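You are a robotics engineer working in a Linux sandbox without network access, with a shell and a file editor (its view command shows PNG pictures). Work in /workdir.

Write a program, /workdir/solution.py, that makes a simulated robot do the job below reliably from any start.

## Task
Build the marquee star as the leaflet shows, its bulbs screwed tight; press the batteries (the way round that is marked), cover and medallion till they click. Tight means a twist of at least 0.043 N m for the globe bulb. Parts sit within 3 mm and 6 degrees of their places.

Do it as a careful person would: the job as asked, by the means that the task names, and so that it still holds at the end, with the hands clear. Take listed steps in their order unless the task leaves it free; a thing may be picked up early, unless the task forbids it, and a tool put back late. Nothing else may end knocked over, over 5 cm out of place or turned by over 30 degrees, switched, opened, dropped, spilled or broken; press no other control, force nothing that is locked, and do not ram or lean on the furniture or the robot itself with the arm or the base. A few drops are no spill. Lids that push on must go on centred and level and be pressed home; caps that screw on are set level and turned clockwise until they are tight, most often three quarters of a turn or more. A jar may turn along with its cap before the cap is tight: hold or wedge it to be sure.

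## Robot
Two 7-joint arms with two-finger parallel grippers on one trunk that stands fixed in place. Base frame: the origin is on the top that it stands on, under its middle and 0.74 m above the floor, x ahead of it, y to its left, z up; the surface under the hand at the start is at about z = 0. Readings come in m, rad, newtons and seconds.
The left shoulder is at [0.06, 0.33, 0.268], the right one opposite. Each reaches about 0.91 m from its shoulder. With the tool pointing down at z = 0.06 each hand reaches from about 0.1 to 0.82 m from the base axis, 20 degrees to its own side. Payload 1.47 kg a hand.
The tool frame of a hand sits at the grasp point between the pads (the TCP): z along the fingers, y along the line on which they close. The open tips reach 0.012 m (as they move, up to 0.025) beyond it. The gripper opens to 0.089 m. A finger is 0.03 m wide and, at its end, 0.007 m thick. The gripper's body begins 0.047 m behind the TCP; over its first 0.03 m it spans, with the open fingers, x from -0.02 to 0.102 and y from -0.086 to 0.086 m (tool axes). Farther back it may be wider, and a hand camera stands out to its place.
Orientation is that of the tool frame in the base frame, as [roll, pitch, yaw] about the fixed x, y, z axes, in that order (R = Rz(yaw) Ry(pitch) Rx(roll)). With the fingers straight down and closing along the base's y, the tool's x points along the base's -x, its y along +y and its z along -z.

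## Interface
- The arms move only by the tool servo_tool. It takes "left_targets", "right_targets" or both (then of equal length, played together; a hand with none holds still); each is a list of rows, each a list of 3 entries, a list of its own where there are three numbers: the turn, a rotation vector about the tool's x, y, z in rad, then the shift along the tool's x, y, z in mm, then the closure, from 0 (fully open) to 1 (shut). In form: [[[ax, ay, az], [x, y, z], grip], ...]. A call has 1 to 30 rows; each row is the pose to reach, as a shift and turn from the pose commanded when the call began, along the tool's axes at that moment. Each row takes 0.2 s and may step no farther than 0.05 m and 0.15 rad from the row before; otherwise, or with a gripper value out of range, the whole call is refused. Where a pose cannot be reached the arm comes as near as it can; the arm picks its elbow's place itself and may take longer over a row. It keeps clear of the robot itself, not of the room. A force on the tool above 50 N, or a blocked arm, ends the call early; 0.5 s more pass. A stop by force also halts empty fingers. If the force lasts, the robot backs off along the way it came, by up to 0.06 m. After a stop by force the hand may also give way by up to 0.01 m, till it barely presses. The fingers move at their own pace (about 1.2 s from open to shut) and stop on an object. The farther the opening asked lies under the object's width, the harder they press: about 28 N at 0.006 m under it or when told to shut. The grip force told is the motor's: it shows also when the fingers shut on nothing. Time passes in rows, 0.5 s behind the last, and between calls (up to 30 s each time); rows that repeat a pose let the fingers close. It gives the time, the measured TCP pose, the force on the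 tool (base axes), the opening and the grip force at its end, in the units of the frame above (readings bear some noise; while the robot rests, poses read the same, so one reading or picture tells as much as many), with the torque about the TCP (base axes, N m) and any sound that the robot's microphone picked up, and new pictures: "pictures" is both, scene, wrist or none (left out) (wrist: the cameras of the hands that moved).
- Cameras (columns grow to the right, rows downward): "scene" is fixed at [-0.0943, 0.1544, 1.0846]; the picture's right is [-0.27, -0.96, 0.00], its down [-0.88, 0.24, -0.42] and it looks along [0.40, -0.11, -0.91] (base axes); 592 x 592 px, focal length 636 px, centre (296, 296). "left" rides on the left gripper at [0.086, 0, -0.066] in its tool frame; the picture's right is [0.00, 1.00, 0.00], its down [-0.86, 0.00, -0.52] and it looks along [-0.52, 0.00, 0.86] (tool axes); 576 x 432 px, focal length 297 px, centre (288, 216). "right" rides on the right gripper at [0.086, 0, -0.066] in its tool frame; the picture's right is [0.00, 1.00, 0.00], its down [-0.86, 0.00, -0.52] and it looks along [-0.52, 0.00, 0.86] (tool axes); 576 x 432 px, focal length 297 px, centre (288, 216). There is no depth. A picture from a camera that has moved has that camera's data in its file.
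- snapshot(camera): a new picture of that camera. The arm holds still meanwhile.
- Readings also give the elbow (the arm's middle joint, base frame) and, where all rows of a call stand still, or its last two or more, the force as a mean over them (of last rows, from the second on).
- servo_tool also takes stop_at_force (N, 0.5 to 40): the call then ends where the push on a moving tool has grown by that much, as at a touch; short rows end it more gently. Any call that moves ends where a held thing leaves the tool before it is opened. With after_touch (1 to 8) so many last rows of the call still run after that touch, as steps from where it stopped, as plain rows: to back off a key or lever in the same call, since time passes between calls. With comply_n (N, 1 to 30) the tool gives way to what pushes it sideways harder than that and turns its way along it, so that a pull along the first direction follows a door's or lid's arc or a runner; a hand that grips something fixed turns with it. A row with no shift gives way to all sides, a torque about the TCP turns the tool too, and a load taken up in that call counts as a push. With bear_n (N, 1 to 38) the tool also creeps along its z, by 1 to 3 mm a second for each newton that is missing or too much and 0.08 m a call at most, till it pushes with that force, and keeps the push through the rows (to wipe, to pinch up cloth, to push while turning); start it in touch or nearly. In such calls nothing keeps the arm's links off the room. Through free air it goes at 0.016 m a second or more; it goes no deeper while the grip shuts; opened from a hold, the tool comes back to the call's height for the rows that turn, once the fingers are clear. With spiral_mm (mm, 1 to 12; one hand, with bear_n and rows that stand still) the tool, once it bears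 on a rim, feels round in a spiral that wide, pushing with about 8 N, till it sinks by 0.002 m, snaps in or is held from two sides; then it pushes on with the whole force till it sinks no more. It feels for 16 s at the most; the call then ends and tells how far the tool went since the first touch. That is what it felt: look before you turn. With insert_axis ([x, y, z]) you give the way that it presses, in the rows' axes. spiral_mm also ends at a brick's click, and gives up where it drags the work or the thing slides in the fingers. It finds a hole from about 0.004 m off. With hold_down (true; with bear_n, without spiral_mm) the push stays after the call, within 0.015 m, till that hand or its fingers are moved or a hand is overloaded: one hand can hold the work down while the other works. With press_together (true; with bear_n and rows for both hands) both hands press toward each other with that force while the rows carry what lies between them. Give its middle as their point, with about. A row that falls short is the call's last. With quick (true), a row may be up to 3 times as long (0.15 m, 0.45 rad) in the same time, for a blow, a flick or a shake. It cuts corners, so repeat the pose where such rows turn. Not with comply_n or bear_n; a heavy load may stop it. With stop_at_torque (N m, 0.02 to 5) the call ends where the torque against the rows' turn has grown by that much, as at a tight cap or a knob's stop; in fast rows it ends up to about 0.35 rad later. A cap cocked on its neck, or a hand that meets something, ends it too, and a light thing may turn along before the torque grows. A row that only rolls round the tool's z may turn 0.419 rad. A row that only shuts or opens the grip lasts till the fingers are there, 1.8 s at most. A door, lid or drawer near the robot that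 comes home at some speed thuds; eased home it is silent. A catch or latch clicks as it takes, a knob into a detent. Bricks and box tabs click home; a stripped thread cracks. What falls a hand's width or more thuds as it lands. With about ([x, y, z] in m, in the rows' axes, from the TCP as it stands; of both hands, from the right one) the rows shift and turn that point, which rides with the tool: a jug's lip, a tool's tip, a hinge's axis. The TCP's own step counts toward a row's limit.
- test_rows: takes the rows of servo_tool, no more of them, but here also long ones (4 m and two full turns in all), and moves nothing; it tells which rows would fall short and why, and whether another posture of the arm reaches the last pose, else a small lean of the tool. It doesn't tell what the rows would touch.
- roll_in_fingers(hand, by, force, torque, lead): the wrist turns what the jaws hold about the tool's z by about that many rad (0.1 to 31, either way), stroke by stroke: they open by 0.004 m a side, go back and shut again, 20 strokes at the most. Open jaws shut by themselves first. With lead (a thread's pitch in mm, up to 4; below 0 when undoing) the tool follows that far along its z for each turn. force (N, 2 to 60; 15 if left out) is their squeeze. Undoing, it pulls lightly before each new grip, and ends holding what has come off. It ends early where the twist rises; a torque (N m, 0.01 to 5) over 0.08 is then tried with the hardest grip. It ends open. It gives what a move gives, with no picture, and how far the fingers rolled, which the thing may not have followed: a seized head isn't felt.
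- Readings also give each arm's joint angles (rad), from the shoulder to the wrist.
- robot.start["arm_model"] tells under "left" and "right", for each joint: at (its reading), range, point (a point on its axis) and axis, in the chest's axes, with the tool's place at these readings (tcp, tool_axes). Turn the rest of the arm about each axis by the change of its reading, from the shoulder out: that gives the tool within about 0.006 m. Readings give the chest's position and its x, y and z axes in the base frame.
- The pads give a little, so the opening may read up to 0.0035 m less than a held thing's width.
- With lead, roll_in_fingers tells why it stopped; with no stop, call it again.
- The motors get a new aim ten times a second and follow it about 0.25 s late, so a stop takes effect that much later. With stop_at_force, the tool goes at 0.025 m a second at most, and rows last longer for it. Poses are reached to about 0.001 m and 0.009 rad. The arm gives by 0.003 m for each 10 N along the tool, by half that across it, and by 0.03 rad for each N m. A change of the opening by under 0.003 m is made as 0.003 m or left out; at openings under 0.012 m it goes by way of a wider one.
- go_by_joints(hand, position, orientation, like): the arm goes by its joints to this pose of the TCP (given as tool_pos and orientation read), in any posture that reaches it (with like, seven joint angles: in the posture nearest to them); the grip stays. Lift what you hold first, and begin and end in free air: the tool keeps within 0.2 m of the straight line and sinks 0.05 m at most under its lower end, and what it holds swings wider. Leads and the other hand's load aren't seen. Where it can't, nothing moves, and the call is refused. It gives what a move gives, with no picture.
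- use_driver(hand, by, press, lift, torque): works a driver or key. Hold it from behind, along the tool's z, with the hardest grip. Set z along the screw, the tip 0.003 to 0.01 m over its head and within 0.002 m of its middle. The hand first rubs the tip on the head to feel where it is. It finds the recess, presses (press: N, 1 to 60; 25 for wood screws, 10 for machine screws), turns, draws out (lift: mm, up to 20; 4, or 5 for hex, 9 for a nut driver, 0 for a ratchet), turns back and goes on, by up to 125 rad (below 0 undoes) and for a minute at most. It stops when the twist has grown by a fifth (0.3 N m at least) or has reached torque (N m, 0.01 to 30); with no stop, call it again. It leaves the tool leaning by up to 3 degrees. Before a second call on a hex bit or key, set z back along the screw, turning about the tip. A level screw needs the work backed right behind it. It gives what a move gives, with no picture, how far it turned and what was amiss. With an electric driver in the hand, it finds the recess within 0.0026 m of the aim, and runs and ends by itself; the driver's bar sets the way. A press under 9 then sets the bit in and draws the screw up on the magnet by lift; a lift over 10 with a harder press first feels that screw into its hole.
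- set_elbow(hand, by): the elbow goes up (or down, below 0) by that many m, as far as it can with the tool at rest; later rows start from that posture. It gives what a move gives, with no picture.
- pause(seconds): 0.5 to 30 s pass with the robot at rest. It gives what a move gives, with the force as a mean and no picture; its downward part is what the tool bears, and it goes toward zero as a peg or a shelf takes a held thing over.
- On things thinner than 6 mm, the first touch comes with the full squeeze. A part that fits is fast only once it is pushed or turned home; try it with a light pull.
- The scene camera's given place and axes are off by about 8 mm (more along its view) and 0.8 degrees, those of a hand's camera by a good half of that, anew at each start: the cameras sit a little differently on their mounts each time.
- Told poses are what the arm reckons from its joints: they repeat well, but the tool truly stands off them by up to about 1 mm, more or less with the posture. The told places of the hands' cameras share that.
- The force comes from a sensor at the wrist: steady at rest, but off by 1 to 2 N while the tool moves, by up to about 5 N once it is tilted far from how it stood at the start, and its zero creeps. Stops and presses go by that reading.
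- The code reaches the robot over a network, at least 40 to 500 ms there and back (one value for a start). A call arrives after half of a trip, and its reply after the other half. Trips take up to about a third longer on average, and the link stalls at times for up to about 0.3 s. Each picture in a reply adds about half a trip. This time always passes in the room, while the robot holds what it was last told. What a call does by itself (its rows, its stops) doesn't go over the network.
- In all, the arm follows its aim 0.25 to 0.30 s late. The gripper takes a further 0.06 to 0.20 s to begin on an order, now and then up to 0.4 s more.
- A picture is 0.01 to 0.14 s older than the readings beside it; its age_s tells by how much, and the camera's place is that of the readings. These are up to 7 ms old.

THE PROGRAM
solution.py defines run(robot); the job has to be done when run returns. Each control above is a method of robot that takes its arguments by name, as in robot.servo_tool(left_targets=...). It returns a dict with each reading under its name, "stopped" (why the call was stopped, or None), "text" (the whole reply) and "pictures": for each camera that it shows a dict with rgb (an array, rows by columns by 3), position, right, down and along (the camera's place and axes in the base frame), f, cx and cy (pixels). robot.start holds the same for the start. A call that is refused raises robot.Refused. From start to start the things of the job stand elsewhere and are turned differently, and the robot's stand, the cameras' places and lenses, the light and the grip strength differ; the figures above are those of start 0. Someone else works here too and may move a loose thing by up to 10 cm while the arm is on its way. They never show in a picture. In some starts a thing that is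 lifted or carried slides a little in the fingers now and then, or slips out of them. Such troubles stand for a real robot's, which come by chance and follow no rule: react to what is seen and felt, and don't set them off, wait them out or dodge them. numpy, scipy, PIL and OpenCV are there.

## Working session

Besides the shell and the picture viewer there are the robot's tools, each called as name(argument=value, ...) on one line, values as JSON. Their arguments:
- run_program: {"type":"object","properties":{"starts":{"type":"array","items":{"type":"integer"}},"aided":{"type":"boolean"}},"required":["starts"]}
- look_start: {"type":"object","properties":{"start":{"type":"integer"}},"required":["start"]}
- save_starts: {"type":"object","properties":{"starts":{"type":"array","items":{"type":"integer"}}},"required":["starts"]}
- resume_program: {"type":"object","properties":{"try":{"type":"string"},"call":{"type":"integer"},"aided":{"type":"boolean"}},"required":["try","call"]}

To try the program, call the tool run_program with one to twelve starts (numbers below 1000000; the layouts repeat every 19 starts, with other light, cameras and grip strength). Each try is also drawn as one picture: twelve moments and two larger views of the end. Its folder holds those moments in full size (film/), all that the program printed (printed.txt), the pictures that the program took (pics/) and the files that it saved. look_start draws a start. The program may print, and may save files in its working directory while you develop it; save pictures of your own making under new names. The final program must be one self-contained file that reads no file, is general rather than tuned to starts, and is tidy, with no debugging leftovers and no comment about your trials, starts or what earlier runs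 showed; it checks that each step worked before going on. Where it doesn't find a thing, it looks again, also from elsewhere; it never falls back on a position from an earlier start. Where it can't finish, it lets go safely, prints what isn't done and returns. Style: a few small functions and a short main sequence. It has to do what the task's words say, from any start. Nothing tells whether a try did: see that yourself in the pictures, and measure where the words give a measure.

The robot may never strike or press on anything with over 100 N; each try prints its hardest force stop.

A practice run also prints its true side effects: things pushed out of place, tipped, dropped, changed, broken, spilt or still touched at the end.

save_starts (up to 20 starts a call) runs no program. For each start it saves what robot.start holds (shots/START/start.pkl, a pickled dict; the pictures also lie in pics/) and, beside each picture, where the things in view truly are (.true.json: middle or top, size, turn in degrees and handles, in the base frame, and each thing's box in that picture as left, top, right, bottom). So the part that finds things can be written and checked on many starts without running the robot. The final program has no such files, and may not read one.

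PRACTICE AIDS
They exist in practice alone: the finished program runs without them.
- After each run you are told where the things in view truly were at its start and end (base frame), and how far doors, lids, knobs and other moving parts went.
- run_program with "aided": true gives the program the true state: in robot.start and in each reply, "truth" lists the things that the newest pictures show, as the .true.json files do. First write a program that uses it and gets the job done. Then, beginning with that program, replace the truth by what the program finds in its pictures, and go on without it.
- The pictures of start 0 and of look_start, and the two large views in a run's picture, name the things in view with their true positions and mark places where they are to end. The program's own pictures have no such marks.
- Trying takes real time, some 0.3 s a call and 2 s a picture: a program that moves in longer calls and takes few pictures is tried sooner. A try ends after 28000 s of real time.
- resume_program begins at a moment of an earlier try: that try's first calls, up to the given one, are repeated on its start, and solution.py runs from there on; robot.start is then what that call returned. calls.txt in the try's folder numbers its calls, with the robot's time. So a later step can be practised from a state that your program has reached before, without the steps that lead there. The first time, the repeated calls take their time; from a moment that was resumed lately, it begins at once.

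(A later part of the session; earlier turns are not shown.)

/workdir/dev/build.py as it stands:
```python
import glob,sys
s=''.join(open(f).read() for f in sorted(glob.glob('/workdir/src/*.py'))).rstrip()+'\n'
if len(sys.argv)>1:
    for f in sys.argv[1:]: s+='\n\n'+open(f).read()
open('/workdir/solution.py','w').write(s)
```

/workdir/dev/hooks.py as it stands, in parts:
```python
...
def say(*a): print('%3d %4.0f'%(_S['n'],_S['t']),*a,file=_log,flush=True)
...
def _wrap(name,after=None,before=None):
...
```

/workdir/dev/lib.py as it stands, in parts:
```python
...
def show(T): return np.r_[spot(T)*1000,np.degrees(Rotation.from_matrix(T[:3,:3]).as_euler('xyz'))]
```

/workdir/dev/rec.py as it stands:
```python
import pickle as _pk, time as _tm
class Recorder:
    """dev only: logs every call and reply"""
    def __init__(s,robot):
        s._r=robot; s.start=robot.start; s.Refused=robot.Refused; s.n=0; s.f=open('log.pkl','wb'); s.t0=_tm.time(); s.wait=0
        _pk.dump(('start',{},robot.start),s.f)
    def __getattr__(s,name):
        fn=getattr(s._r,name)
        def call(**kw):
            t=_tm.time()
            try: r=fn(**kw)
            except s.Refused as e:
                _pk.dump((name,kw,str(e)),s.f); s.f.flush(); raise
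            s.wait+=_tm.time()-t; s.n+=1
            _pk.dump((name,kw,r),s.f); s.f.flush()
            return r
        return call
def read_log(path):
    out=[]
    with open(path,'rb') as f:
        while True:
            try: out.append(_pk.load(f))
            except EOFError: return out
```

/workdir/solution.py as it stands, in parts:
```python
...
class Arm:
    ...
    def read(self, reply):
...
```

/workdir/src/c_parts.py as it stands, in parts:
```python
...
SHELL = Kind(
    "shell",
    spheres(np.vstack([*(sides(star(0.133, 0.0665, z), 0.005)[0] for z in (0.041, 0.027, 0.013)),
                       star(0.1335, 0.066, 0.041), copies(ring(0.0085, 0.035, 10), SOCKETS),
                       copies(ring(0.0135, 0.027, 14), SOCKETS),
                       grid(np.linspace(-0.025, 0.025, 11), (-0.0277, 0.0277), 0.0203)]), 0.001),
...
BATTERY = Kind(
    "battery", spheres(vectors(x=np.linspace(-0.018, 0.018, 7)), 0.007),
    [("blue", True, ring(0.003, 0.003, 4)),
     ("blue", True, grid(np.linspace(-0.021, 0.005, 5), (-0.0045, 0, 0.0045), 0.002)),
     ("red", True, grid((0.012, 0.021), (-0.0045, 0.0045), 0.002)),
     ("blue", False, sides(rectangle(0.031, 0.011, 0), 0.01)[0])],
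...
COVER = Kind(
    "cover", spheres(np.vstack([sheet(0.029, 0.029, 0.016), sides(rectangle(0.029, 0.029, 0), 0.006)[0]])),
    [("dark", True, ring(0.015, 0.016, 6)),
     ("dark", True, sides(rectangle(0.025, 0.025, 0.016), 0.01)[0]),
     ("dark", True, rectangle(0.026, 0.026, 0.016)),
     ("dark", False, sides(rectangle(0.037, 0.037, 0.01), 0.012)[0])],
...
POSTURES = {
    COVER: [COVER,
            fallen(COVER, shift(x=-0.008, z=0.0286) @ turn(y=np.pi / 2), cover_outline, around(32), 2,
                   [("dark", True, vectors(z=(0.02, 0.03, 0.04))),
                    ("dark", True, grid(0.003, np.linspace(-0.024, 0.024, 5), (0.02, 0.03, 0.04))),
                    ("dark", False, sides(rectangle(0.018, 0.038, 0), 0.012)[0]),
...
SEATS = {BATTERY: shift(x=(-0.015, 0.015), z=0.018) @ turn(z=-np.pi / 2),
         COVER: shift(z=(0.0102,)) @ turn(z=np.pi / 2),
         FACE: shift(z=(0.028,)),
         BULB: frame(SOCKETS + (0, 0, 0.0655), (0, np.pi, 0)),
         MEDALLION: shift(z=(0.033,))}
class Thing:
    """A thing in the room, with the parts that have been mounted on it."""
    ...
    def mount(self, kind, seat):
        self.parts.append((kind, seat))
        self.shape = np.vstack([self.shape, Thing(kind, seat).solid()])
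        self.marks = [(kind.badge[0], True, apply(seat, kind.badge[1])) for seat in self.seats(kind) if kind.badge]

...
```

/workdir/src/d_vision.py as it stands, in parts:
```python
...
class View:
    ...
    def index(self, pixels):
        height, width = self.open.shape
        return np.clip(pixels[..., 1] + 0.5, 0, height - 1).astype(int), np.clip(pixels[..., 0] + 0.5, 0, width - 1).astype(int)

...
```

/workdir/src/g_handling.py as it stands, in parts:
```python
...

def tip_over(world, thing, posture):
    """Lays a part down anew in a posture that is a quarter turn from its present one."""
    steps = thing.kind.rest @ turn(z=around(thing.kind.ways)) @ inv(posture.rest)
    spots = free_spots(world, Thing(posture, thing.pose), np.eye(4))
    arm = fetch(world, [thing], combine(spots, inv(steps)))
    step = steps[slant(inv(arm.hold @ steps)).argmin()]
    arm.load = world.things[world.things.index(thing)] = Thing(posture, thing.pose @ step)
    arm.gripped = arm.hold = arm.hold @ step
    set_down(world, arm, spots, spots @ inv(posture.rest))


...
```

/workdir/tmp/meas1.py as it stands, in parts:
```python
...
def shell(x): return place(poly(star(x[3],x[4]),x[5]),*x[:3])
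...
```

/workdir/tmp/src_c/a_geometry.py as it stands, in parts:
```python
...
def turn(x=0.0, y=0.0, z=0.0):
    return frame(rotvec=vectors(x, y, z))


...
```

```bash
cd /workdir && cat > dev/res.py <<'E'
# dev only: begins with some parts in place; runs only a few steps
_W=World
def World(robot):
    w=_W(robot); h,done=(99,[BATTERY]) if robot.start['time']<290 else (13,[BATTERY,COVER])
    w.shell=Thing(SHELL,turn(z=np.radians(h))); w.handled={BATTERY,COVER}
    for k in done:
        for s in SEATS[k]: w.shell.mount(k,s)
    _S['upto']=len(done)
    return w
_std=still_to_do
def still_to_do(w): return [k for k in _std(w) if k is list(SEATS)[_S['upto']]]
for _n in ('tip_over','examine','draw_in'): _wrap(_n,None,lambda *a,_n=_n:say('==',_n))
_cand=candidates
def candidates(w,v,k,c):
    for m,th in _cand(w,v,k,c):
        if k in POSTURES and k in w.handled: say('   cand',k.name,POSTURES[k].index(th.kind),'%.2f'%m,show(th.pose)[[0,1,2,5]])
        yield m,th
E
python dev/build.py dev/hooks.py dev/res.py
```

```text
(no output)
```

resume_program(try="026_start116", call=145, aided=true)

```text
start 116: the program ran to its end; ended at 637 s after 188 calls; force stops 0; side effects: none; picture: runs/030_start116/film.png
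truly, at the start (base frame, m): star shell middle [0.292, 0.251, 0.021], turned 9.0 degrees; star face middle [0.233, 0.551, 0.01], turned -164.0 degrees; battery middle [0.178, 0.024, 0.011], turned -81.0 degrees; battery middle [0.223, 0.031, 0.011], turned 99.0 degrees; battery cover middle [0.204, -0.095, 0.008], turned -33.0 degrees; globe bulb middle [0.211, -0.189, 0.016], turned -31.0 degrees; globe bulb middle [0.027, 0.133, 0.016], turned 129.0 degrees; globe bulb middle [0.322, -0.278, 0.016], turned 3.0 degrees; globe bulb middle [0.445, -0.11, 0.016], turned -74.0 degrees; globe bulb middle [0.083, -0.183, 0.016], turned 95.0 degrees; medallion middle [0.098, -0.11, 0.013], turned 156.0 degrees; bulb holder middle [0.332, -0.055, 0.01], turned -90.0 degrees; battery rest middle [0.201, 0.028, 0.004], turned -81.0 degrees; leaflet middle [0.588, 0.318, 0.133], turned -88.0 degrees
truly, at the end (base frame, m): star shell middle [0.292, 0.252, 0.021], turned 9.0 degrees; star face middle [0.233, 0.551, 0.01], turned -164.0 degrees; battery cover middle [0.294, 0.239, 0.017], turned 9.0 degrees; globe bulb middle [0.211, -0.189, 0.016], turned -31.0 degrees; globe bulb middle [0.027, 0.133, 0.016], turned 129.0 degrees; globe bulb middle [0.445, -0.11, 0.016], turned -74.0 degrees; globe bulb middle [0.083, -0.183, 0.016], turned 95.0 degrees; medallion middle [0.098, -0.11, 0.013], turned 156.0 degrees; battery rest middle [0.202, 0.028, 0.004], turned -81.0 degrees; leaflet middle [0.588, 0.318, 0.133], turned -88.0 degrees; bulb holder middle [0.332, -0.055, 0.01], turned -90.0 degrees
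Not done: nothing
```

resume_program(try="026_start117", call=166, aided=true)

```text
start 117: the program ran to its end; ended at 489 s after 99 calls; force stops 0; side effects: none; picture: runs/031_start117/film.png
truly, at the start (base frame, m): star shell middle [0.521, 0.087, 0.021], turned -77.0 degrees; star face middle [0.826, -0.015, 0.01], turned 0.0 degrees; battery middle [0.271, 0.076, 0.011], turned 177.0 degrees; battery middle [0.268, 0.03, 0.011], turned -3.0 degrees; battery cover middle [0.148, 0.173, 0.008], turned -80.0 degrees; globe bulb middle [0.031, 0.118, 0.016], turned -120.0 degrees; globe bulb middle [0.324, 0.187, 0.016], turned -87.0 degrees; globe bulb middle [0.192, 0.001, 0.022], turned 94.0 degrees; globe bulb middle [0.441, -0.111, 0.016], turned 178.0 degrees; globe bulb middle [0.279, -0.214, 0.016], turned -74.0 degrees; medallion middle [0.188, -0.239, 0.013], turned 67.0 degrees; leaflet middle [0.581, -0.303, 0.133], turned -176.0 degrees; battery rest middle [0.27, 0.053, 0.004], turned 177.0 degrees; bulb holder middle [0.182, -0.074, 0.01], turned 176.0 degrees
truly, at the end (base frame, m): star shell middle [0.521, 0.088, 0.021], turned -78.0 degrees; star face middle [0.498, 0.09, 0.038], turned 66.0 degrees; globe bulb middle [0.031, 0.118, 0.016], turned -120.0 degrees; globe bulb middle [0.324, 0.187, 0.016], turned -87.0 degrees; globe bulb middle [0.192, 0.001, 0.022], turned 94.0 degrees; globe bulb middle [0.441, -0.111, 0.016], turned 178.0 degrees; medallion middle [0.188, -0.239, 0.013], turned 67.0 degrees; battery rest middle [0.27, 0.053, 0.004], turned 177.0 degrees; leaflet middle [0.581, -0.303, 0.133], turned -176.0 degrees; bulb holder middle [0.182, -0.074, 0.01], turned 176.0 degrees
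Not done: nothing
```

```bash
cd /workdir && cut -c1-200 runs/030_start116/dev.txt; echo; cut -c1-200 runs/031_start117/dev.txt
```

```text
  2  284 == clear_hands
  3  285 == survey
 48  362 calibrated right 1.00 [294.1 238.9   0.    0.    0.   98.8]
 63  389 calibrated left 1.00 [294.7 239.3   0.    0.    0.   99.1]
 63  389    cand cover 0 1.11 [311.  107.    0.  126.1]
 63  389    cand cover 0 0.89 [608.9 842.9   0.   90.8]
 63  389    cand cover 0 0.84 [581.  842.6   0.   90.1]
 63  389    cand cover 1 0.93 [ 41.1 -32.6   0.  144.9]
 63  389    cand cover 1 0.74 [  34.4  -28.7    0.  -123.7]
 63  389    cand cover 1 0.77 [ 35.8 -29.3   0.  -42.4]
 63  389    cand cover 1 0.73 [ 34.7 -28.7   0.   58.4]
 63  389    cand cover 1 0.84 [ 325.5  114.9    0.  -165.5]
 63  389    cand cover 1 0.72 [328.9 114.9   0.  -63. ]
 63  389    cand cover 1 0.85 [330.7 116.7   0.   32.3]
 63  389    cand cover 1 0.72 [321.7 125.5   0.  123.4]
 63  389    cand cover 1 0.91 [297.7 124.3   0.  -50.1]
 63  389    cand cover 1 0.71 [291.1 116.3   0.   23.4]
 63  389    cand cover 1 0.89 [298.  122.2   0.  112. ]
 63  389    cand cover 1 0.75 [ 295.7  127.1    0.  -145.7]
 63  389    cand cover 2 1.29 [308.4 109.4   0.  126.5]
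 63  389    cand cover 2 1.06 [ 306.7  112.3    0.  -144.2]
 63  389    cand cover 2 1.29 [308.4 109.4   0.  -53.5]
 63  389    cand cover 2 1.06 [306.7 112.3   0.   35.8]
 63  389    cand cover 2 0.78 [28.4  2.1  0.  44.2]
 63  389    cand cover 2 0.74 [ 28.3   2.    0.  134.4]
 63  389    cand cover 2 0.78 [  28.4    2.1    0.  -135.8]
 63  389    cand cover 2 0.74 [ 28.3   2.    0.  -45.6]
 63  389 parts True leaflet 492 320 0; shell 295 239 0; face 230 562 0; holder 332 -53 0; battery rest 202 28 0; cover 308 109 0; medallion 97 -108 0; bulb 313 -280 18; bulb 201 -186 20; bulb 82 -191 
 63  389 == examine
 78  436    cand cover 0 1.13 [307.4 109.7   0.   35.7]
 78  436    cand cover 0 0.74 [198.7 265.8   0.  126.1]
 78  436    cand cover 1 0.92 [286.1 306.4   0.  173. ]
 78  436    cand cover 1 0.77 [ 280.5  300.4    0.  -104.7]
 78  436    cand cover 1 0.89 [285.8 306.3   0.   -9.3]
 78  436    cand cover 1 0.73 [280.1 303.8   0.   78.6]
 78  436    cand cover 1 0.96 [366.3 265.5   0.  179.7]
 78  436    cand cover 1 0.71 [360.4 270.2   0.  -91.5]
 78  436    cand cover 1 0.80 [360.7 268.7   0.   -7.8]
 78  436    cand cover 1 0.74 [360.5 264.7   0.   73.3]
 78  436    cand cover 1 0.86 [294.5  94.5   0.   37.7]
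 78  436    cand cover 1 0.69 [295.1  95.8   0.  146. ]
 78  436    cand cover 1 0.86 [ 293.8   94.3    0.  -141.7]
 78  436    cand cover 1 0.69 [296.8  92.    0.  -48.5]
 78  436    cand cover 2 1.34 [307.6 109.3   0.  125.6]
 78  436    cand cover 2 1.03 [ 307.5  109.2    0.  -144.1]
 78  436    cand cover 2 1.34 [307.6 109.3   0.  -54.4]
 78  436    cand cover 2 1.03 [307.5 109.2   0.   35.9]
 78  436    cand cover 2 0.79 [209.6 302.4   0.    1.2]
 78  436    cand cover 2 0.79 [ 209.6  302.4    0.  -178.8]
 78  436    cand cover 2 0.65 [178.7 273.9   0.  125. ]
 78  436    cand cover 2 0.65 [178.7 273.9   0.  -55. ]
 78  436 == tip_over
 78  436 choose inf cover [307.6 109.3   0. ] ('right', 'tilt 52') 0.2s
 84  449   see cover True sup 0.83 [307.3 110.9   0.    0.    0.  125.9] moved 1.6 err 2/-0/-0
 84  449 choose inf cover [307.3 110.9   0. ] ('right', 'tilt 52') 0.2s
 89  456   see cover True sup 0.53 [307.5 110.8   0.    0.    0.  125.6] moved 0.2 err 2/0/-0
 90  460   gripped w 57.7
 98  479     r {'stop_at_force': 3} z 38.3 w 57.7 F 0.5 -0.1 -0.2 Tz 0.03 q7 0.75 row 13 (right hand): the force on the tool changed by as much as was asked;
 98  479   lower: over seat -0.1 off [ 0.2 -0.4 -0.1  0.  -0.1 -0.1] aim-pose [-0.  -0.6 -0.  -0.2  0.1  0.1]
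100  482 == tip_over
100  482 choose inf cover [480.    0.    0.4] ('right', 'tilt 61') 0.5s
107  491   see cover True sup 0.93 [482.7  -2.8   0.4   0.    0.  134.8] moved 3.9 err 3/-21/-0
107  491 choose inf cover [482.7  -2.8   0.4] ('right', 'tilt 61') 0.2s
112  499   see cover False sup 0.37 [482.7  -2.8   0.4   0.    0.  134.8] moved 0.0 err 3/-21/-0
113  502   NO GRIP w 71.8
114  502   see cover True sup 0.79 [482.4  -2.7   0.4   0.    0.  134.8] moved 0.3 err 2/-21/-0
114  502 choose inf cover [482.4  -2.7   0.4] ('right', 'tilt 38') 0.3s
117  508   see cover True sup 0.97 [482.1  -3.1   0.4   0.    0.  135.4] moved 0.6 err 2/-21/0
117  508 choose inf cover [482.1  -3.1   0.4] ('right', 'tilt 38') 0.3s
122  515   see cover False sup 0.47 [482.1  -3.1   0.4   0.    0.  135.4] moved 0.0 err 2/-21/0
123  518   NO GRIP w 71.8
124  518   see cover True sup 0.93 [482.4  -3.4   0.4   0.    0.  136.9] moved 0.9 err 3/-21/2
124  518 choose inf cover [482.4  -3.4   0.4] ('left', 'tilt 27') 0.5s
133  533   see cover True sup 0.89 [481.9  -1.9   0.4   0.    0.  135.1] moved 1.9 err 1/-21/0
133  533 choose inf cover [481.9  -1.9   0.4] ('left', 'tilt 27') 0.3s
138  541   see cover True sup 0.41 [482.2  -2.2   0.4   0.    0.  135.2] moved 0.5 err 2/-21/0
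139  544   gripped w 57.7
148  567     l {'stop_at_force': 3} z 27.2 w 57.7 F -1.0 0.1 0.8 Tz 0.11 q7 -2.63 row 14 (left hand): the force on the tool changed by as much as was asked; 
148  567   lower: over seat -1.4 off [ 0.   0.2 -1.4  0.   0.4 -0. ] aim-pose [0.  0.5 0.1 0.  0.2 0. ]
150  570 == fit_cover
150  570 == inspect
156  580   see cover True sup 0.77 [390.5 390.7   0.    0.    0.  -89.5] moved 0.9 err 1/0/0
156  580 choose inf cover [390.5 390.7   0. ] ('left', 'tilt 0') 0.1s
160  587   see cover True sup 0.81 [390.3 390.7   0.    0.    0.  -89.9] moved 0.3 err 0/0/0
160  587 choose inf cover [390.3 390.7   0. ] ('left', 'tilt 0') 0.1s
165  595   see cover True sup 0.43 [390.5 390.5   0.    0.    0.  -89.5] moved 0.4 err 1/0/0
166  598   gripped w 57.7
171  604   hold cover sup 0.97 change [-1.6  0.7  1.1 -0.1 -0.6  0.1] err 1/-2/-0
171  604   see shell True sup 1.00 [294.8 239.2   0.    0.    0.   99.2] moved 0.2 err 1/-0/0
174  610   hold cover sup 0.99 change [ 0.5 -0.5  0.3 -0.1 -0.2 -0.1] err 1/-2/0
174  610   see shell True sup 0.26 [294.7 239.2   0.    0.    0.   99.1] moved 0.2 err 1/-0/0
176  615     l {'stop_at_force': 3} z 36.7 w 57.7 F -0.4 -0.3 1.2 Tz 0.0 q7 -2.21 row 13 (left hand): the force on the tool changed by as much as was asked; 
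176  615   lower: over seat -1.7 off [ 0.1 -0.3 -1.7 -0.   0.1  0.4] aim-pose [ 0.1 -0.2 -0.3 -0.1  0.   0.2]
182  622   see shell True sup 0.98 [294.9 239.3   0.    0.    0.   99.2] moved 0.2 err 1/-0/0
184  628     l {'stop_at_force': 3} z 50.2 w 0.0 F 0.0 -0.4 0.5 Tz 0.0 q7 -2.19 row 11 (left hand): the force on the tool changed by as much as was asked; 
185  631     l {'bear_n': 10} z 48.8 w 0.0 F -3.6 1.8 10.1 Tz -0.01 q7 -2.19  heard: snap
185  631 MOUNTED cover
186  632 == clear_hands
188  637 END real 327 cpu 41

  2  316 == clear_hands
  2  316 == survey
 40  374 calibrated right 1.00 [507.9  84.9   0.    0.    0.   12.4]
 53  396 calibrated left 1.00 [507.5  85.1   0.    0.    0.   12.3]
 53  396 parts True leaflet 575 -210 0; shell 507 85 0; face 906 -7 0; holder 180 -74 0; battery rest 268 53 0; medallion 187 -239 0; bulb 326 196 20; bulb 273 -206 18; bulb 31 128 19; bulb 187 10 17;
 53  396 == fit_face
 53  396 choose inf face [906.4  -7.    0. ] None 0.9s
 53  396 == shift_one
 53  396 choose inf face [906.4  -7.    0. ] None 0.9s
 53  396 == draw_in
 57  416   see face True sup 0.99 [905.6  -7.5   0.    0.    0.   19. ] moved 1.0 err 2/-1/-0
 59  422     l {'stop_at_force': 3} z 28.5 w 0.0 F -0.6 -0.1 0.5 Tz -0.04 q7 0.79 row 14 (left hand): the force on the tool changed by as much as was asked; 
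 62  428   see face True sup 0.99 [861.9  -3.3   0.    0.    0.   21.6] moved 44.0 err 2/-1/-0
 62  428 choose inf face [861.9  -3.3   0. ] ('right', 'tilt 40') 1.1s
 68  438   see face True sup 0.99 [863.2  -2.9   0.    0.    0.   21.6] moved 1.3 err 1/-1/-0
 68  438 choose inf face [863.2  -2.9   0. ] ('right', 'tilt 40') 1.1s
 73  446   see face True sup 1.00 [863.2  -3.    0.    0.    0.   21.6] moved 0.0 err 1/-1/-0
 74  449   gripped w 26.0
 79  455   hold face sup 0.98 change [ 1.2 -0.3  0.9  0.2  0.1 -0.5] err 1/-1/-1
 79  455   see shell False sup 0.00 [507.5  85.1   0.    0.    0.   12.3] moved 0.0 err 1/0/-1
 80  455   hold face sup 0.97 change [ 0.  0. -0.  0.  0.  0.] err 1/-1/-1
 80  455   see shell False sup 0.00 [507.5  85.1   0.    0.    0.   12.3] moved 0.0 err 1/0/-1
 85  463   hold face sup 0.97 change [-1.9 -0.9  0.  -0.1  0.2  0.5] err 2/-1/5
 85  463   see shell True sup 1.00 [507.8  84.9   0.    0.    0.   12.4] moved 0.4 err 1/-0/-1
 90  470   hold face sup 0.99 change [ 0.4 -0.1  0.2  0.   0.  -0. ] err 1/-1/-0
 90  470   see shell False sup 0.00 [507.8  84.9   0.    0.    0.   12.4] moved 0.0 err 1/-0/-1
 93  475   hold face sup 0.85 change [ 0.9  0.4 -0.5 -0.  -0.1 -0.1] err 1/0/-0
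 93  475   see shell False sup 0.00 [507.8  84.9   0.    0.    0.   12.4] moved 0.0 err 1/-0/-1
 95  481     r {'stop_at_force': 3} z 60.5 w 26.0 F -0.3 0.2 0.3 Tz 0.02 q7 -1.97 row 13 (right hand): the force on the tool changed by as much as was asked;
 95  481   lower: over seat 0.2 off [ 0.5  0.1  0.2 -0.2  0.1 -0.2] aim-pose [ 0.5 -0.3  0.3 -0.1  0.1 -0.2]
 97  484 MOUNTED face
 97  484 == clear_hands
 99  489 END real 174 cpu 27
```

```bash
cd /workdir && python dev/build.py && cp solution.py tmp/final_d.py && rm -rf tmp/src_d && cp -r src tmp/src_d && awk 'length>130{print FILENAME": "FNR": "length}' solution.py; python - <<'E'
import ast,re,collections
s=open('/workdir/solution.py').read(); t=ast.parse(s)
names=collections.Counter(re.findall(r'[A-Za-z_]\w*',s))
for n in ast.walk(t):
    if isinstance(n,(ast.FunctionDef,ast.ClassDef)) and names[n.name]<2: print('unused',n.name)
    if isinstance(n,ast.Name) and isinstance(n.ctx,ast.Store) and names[n.id]<2: print('unused',n.id)
print(len(s.split('\n')))
E
python -m pyflakes solution.py 2>&1 | head; cat src/d_vision.py
```

```text
unused run
1855
python3.13: No module named pyflakes
# ---------------------------------------------------------------- seeing

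def ramp(value, off, on):
    return np.clip((value - off) / (on - off), 0, 1)


def balanced(rgb):
    """The picture, scaled so that the green table top has one fixed colour."""
    image = rgb.astype(np.float32) + 4
    pixels = cv2.blur(image, (5, 5))[::4, ::4].reshape(-1, 3)
    green = (pixels[:, 1] > 1.12 * pixels[:, 0]) & (pixels[:, 1] > 1.05 * pixels[:, 2]) & (pixels[:, 1] > 33)
    table = np.median(pixels[green], 0) if green.mean() > 0.01 else np.float32((70, 91, 77))
    return image / table * np.float32((0.77, 1, 0.85))


def colours(image):
    """How light each pixel is, and how well it matches each named colour, from 0 to 1."""
    red, green, blue = cv2.split(cv2.GaussianBlur(image, (0, 0), 0.7))
    u, v, light = np.log(red / green), np.log(blue / green), np.maximum(red, green)
    pale = ramp(u, -0.13, -0.06) * ramp(u, 0.17, 0.12)
    return {"light": light,
            "table": ramp(u, -0.1, -0.17) * ramp(v, 0.05, -0.03) * ramp(v, -0.5, -0.35),
            "white": pale * ramp(v, -0.18, -0.11) * ramp(v, 0.15, 0.08) * ramp(light, 1.0, 1.4),
            "cream": pale * ramp(v, -0.5, -0.38) * ramp(v, -0.07, -0.14) * ramp(light, 0.7, 1.0),
            "wood": ramp(u, 0.1, 0.16) * ramp(v, -0.62, -0.5) * ramp(v, -0.1, -0.18) * ramp(light, 0.95, 1.25),
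            "gold": ramp(u, -0.1, 0.02) * ramp(v, -0.33, -0.5),
            "brass": ramp(v, -0.15, -1.3),
            "warm": ramp(u, -0.02, 0.06) * ramp(v, -0.1, -0.25),
            "dark": ramp(u, -0.15, -0.07) * ramp(v, -0.25, -0.12) * ramp(v, 0.2, 0.1) * ramp(light, 1.2, 0.95),
            "blue": ramp(v, 0.04, 0.13) * ramp(u, 0.4, 0.25) * ramp(light, 1.6, 1.25),
            "red": ramp(u, 0.35, 0.6) * ramp(v, -0.45, -0.25)}


class View:
    """A hand camera's picture, with the pixels that the robot itself or the leaflet covers."""

    def __init__(self, picture, arm):
        axes = np.array([picture["right"], picture["down"], picture["along"]]).T
        self.told = frame(picture["position"], Rotation.from_matrix(axes).as_rotvec())
        self.arm, self.tool = arm, arm.pose
        self.focal, self.centre = picture["f"], np.array([picture["cx"], picture["cy"]]) - 0.5
        self.image = balanced(picture["rgb"])
        self.colours = colours(self.image)
        self.open = np.zeros(self.image.shape[:2], np.uint8)
        self.open[2:-2, 2:-2] = 1
        fingers = hand_boxes(arm.width)[:4] + arm.doubt * np.array([[-1], [1]])
        for box in corners(fingers):
            self.hide(apply(self.tool, box))

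    @property
    def camera(self):
        return self.told @ self.arm.mount

    def pixels(self, local):
        """Where points that are given in the camera's frame lie in the picture."""
        return local[..., :2] / np.maximum(local[..., 2:], 0.005) * self.focal + self.centre

    def hide(self, points):
        outline = cv2.convexHull(self.pixels(apply(inv(self.camera), points)).clip(-9e3, 9e3).astype(np.int32))
        cv2.fillConvexPoly(self.open, outline, 0)

    def hide_spheres(self, balls):
        local = apply(inv(self.camera), balls[:, :3])
        for centre, pixel, radius in zip(local, self.pixels(local), balls[:, 3]):
            if centre[2] > radius + 0.01 and abs(pixel).max() < 2000:
                size = self.focal * radius / centre[2] * (norm(centre) / centre[2]) ** 0.5
                cv2.circle(self.open, (round(pixel[0]), round(pixel[1])), round(size), 0, -1)

    def index(self, pixels):
        height, width = self.open.shape
        return np.clip(pixels[..., 1] + 0.5, 0, height - 1).astype(int), np.clip(pixels[..., 0] + 0.5, 0, width - 1).astype(int)

    def probe(self, colour, points):
        """The colour's strength at points of the room, and the weight of each: 0 where it can't be seen."""
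        local = (points - spot(self.camera)) @ self.camera[:3, :3]
        index = self.index(self.pixels(local))
        return self.colours[colour][index], self.open[index] * (0.2 / np.maximum(local[..., 2], 0.1)) ** 2

    def edges(self, kind, pose, reach):
        """Finds a model's edges (posed in the camera's frame): model points, pixels found and edge normals."""
        found, steps = [], np.arange(-reach - 2, reach + 2.1, 0.5)
        for points, directions, inside in kind.edges(spot(inv(pose))):
            pixels = self.pixels(apply(pose, points))
            along = unit(self.pixels(apply(pose, points + 1e-4 * unit(directions))) - pixels)
            normals = np.c_[-along[:, 1], along[:, 0]]
            strips = (pixels[:, None, None] + normals[:, None, None] * steps[:, None]
                      + along[:, None, None] * np.array([-1, 0, 1])[:, None, None])
            profiles = np.stack([ndimage.map_coordinates(channel, [strips[..., 1], strips[..., 0]], order=1).mean(1)
                                 for channel in cv2.split(self.image)], -1)
            slopes = -2 * ndimage.gaussian_filter1d(profiles, 1.2, axis=1, order=1)
            strength = norm(slopes, axis=2) / 1.7 if inside is None else slopes @ inside
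            rows, peak = np.arange(len(points)), (strength * np.exp(-(steps / reach) ** 2 / 2))[:, 3:-3].argmax(1) + 3
            peak = peak + (strength[rows, peak + 1] > strength[rows, peak]) - (strength[rows, peak - 1] > strength[rows, peak])
            before, top, after = (strength[rows, peak + k] for k in (-1, 0, 1))
            offsets = steps[peak] + 0.25 * np.clip((before - after) / np.minimum(before - 2 * top + after, -1e-6), -1, 1)
            edge = pixels + normals * offsets[:, None]
            shown = (self.open[self.index(pixels)] & self.open[self.index(edge)]) > 0
            edge[(top < 0.035) | (top < before) | (top < after)] = np.nan
            found.append((points[shown], edge[shown], normals[shown]))
        return [np.vstack(part) for part in zip(*found)]


HEIGHTS = np.linspace(-1, 1, 10000)
DIRECTIONS = vectors(*np.sqrt(1 - HEIGHTS ** 2) * [f(2.39996 * np.arange(10000)) for f in (np.cos, np.sin)], HEIGHTS)


def share(views, colour, points):
    """The colour's strength at the points over all views; 0.5 where no view shows them."""
    strength, weight = np.swapaxes([view.probe(colour, points) for view in views], 0, 1)
    return ((strength * weight).sum(0) + 0.005) / (weight.sum(0) + 0.01)


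def likeness(views, probes, poses):
    """How well the pictures match the probes at each pose, from 0 to 1."""
    total = 1.0
    for colour, present, points in probes:
        strength = share(views, colour, apply(poses, points)).mean(-1)
        total = total * (0.05 + 0.95 * (strength if present else 1 - strength))
    return total ** (1 / len(probes))


def nudged(pose, axes, change):
    """The pose after shifts and turns (six numbers) along the given axes, about its own origin."""
    pivot = frame(spot(pose), rotvec(axes))
    return pivot @ frame(change[..., :3], change[..., 3:6]) @ inv(pivot) @ pose


def settle(views, probes, pose, spread, axes=np.eye(4)):
    """Climbs to the nearby pose that matches the probes best; returns it and its likeness."""
    random, spread = np.random.default_rng(0), np.asarray(spread, float)
    middle, width = np.zeros(6), np.ones(6)
    for _ in range(6):
        trials = np.vstack([middle, middle + width * random.normal(size=(300, 6))]) * (spread > 0)
        scores = likeness(views, probes, nudged(pose, axes, trials * spread))
        best = trials[np.argsort(0.004 * (trials ** 2).sum(1) - scores)[:30]]
        middle, width = best.mean(0), best.std(0) + 0.03
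    pose = nudged(pose, axes, middle * spread)
    return pose, likeness(views, probes, pose)


def search(views, kind, places, count=1, taken=()):
    """The best poses of a kind of thing over the places, apart from each other and the taken spots, with their likeness."""
    middle = likeness(views, kind.probes[:1], frame(places))
    poses = combine(frame(places[np.argsort(-middle)[:np.clip((middle > 0.55).sum(), 1, 2500)]]), turn(z=kind.turns))
    scores = np.concatenate([likeness(views, kind.probes, part) for part in np.array_split(poses, len(poses) // 4000 + 1)])
    spread = (kind.step, kind.step, 0, 0, 0, np.diff(kind.turns).max(initial=0) / 2)
    found = []
    while len(found) < count + 2 and scores.max() > 0.3:
        start = poses[scores.argmax()]
        pose, score = settle(views, kind.probes, start, spread)
        if all(norm(spot(pose) - other) > 0.025 for other in (*taken, *(spot(other) for other, _ in found))):
            found.append((pose, score))
        scores[cdist(spot(poses), [spot(start), spot(pose)]).min(1) < 0.02] = 0
    return sorted(found, key=lambda entry: -entry[1])


def fit_edges(views, kind, posed, spread, reaches):
    """Finds the unknowns for which the model, posed(unknowns) in each camera's frame, lies on the edges.

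    Returns them and the share of the edge points in sight that agree.
    """
    spread = np.asarray(spread, float)
    unknowns = np.zeros(len(spread))
    for reach in reaches:
        found = [view.edges(kind, pose, reach) for view, pose in zip(views, posed(unknowns * spread))]

        def misses(values):
            return np.nan_to_num(np.concatenate([((view.pixels(apply(pose, points)) - pixels) * normals).sum(1)
                                                 for view, pose, (points, pixels, normals)
                                                 in zip(views, posed(values * spread), found)]), nan=99)

        miss = misses(unknowns)
        slopes = np.array([misses(unknowns + 0.01 * step) - miss for step in np.eye(len(spread))]).T / 0.01
        step = np.zeros(len(spread))
        for _ in range(5):
            weighted = slopes.T / (1 + ((miss + slopes @ step) / (0.25 * reach)) ** 2) ** 2 / 0.7 ** 2
            step = -np.linalg.solve(weighted @ slopes + np.eye(len(spread)), weighted @ miss + unknowns)
        unknowns = unknowns + step
    return unknowns * spread, (abs(misses(unknowns)) < kind.tolerance).sum() / max(len(miss), 25)


def refine(views, kind, pose, spread, axes=np.eye(4), reaches=(7, 5, 3, 2, 2)):
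    change, support = fit_edges(views, kind, lambda change: [inv(view.camera) @ nudged(pose, axes, change) for view in views],
                                spread, reaches)
    return nudged(pose, axes, change), support


def pointing(position, direction):
    """A bulb's pose: z along its stem, y level."""
    return frame(position) @ turn(z=np.arctan2(direction[1], direction[0])) @ turn(y=np.arccos(np.clip(direction[2], -1, 1)))


def open_ends(views, pose):
    """Positive if the cover's x runs through its open ends: only a skirt is much darker at its foot than the table."""
    evidence = 0.0
    for side, sign in zip(pose @ turn(z=around(4)), (1, -1, 1, -1)):
        lines = apply(side @ shift(z=(-0.004, 0.0035, 0.01)), grid(0.029, np.linspace(-0.02, 0.02, 21), 0))
        for view in views:
            facing = unit(spot(view.camera) - lines[1, 10]) @ side[:3, 0]
            light, weight = view.probe("light", lines)
            dip = np.log(light[1] ** 2 / light[0] / light[2])
            evidence += sign * max(0, facing - 0.2) * ((dip + 0.45) * weight.min(0)).mean()
    return evidence


def trim_stem(views, pose):
    return refine(views, BULB, pose, (0.0005, 0.0005, 0.0005, 0.05, 0.05, 0), pose, (6, 4, 3, 2))[0]


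def find_stem(views, pose, directions, bias):
    """The bulb's pose with its stem along the direction in which the pictures best show a brass outline."""
    depths = np.r_[np.tile(np.linspace(0.026, 0.034, 6), 2), [0.035] * 7][:, None]
    angles = np.r_[[-1] * 6, [1] * 6, np.linspace(-0.75, 0.75, 7)][:, None] * np.pi / 2
    axis, total, weights = directions[:, None] * depths, 0.0, 0.01
    for view in views:
        eye = spot(view.camera) - spot(pose)
        sight = unit(eye - axis)
        side = unit(np.cross(directions[:, None], sight))
        outward = np.cos(angles) * np.cross(sight, side) + np.sin(angles) * side
        gap = max(0.001, 1.5 * norm(eye) / view.focal)
        inner, weight = view.probe("brass", spot(pose) + axis + (0.0054 - gap) * outward)
        outer, _ = view.probe("brass", spot(pose) + axis + (0.0054 + gap) * outward)
        shown = beside_globe(axis + 0.0054 * outward, eye)
        total = total + ((np.minimum(inner - outer, 0.5) - 0.05) * weight * shown).mean(1)
        weights += weight.max()
    return trim_stem(views, aimed(pose, directions[np.argmax(total / weights + bias)]))


def held_stem(view, pose):
    """The pose of a bulb in the fingers: as expected, unless its stem shows better in another direction."""
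    near = DIRECTIONS[DIRECTIONS @ pose[:3, 2] > 0.6]
    found = find_stem([view], pose, near, -0.25 * norm(near - pose[:3, 2], axis=1))
    before, now = (refine([view], STEM_ALONE, guess, (0, 0, 0, 0.05, 0.05, 0), guess, (6, 4, 3, 2))[1] for guess in (pose, found))
    return found if now > before + 0.05 else trim_stem([view], pose)
```

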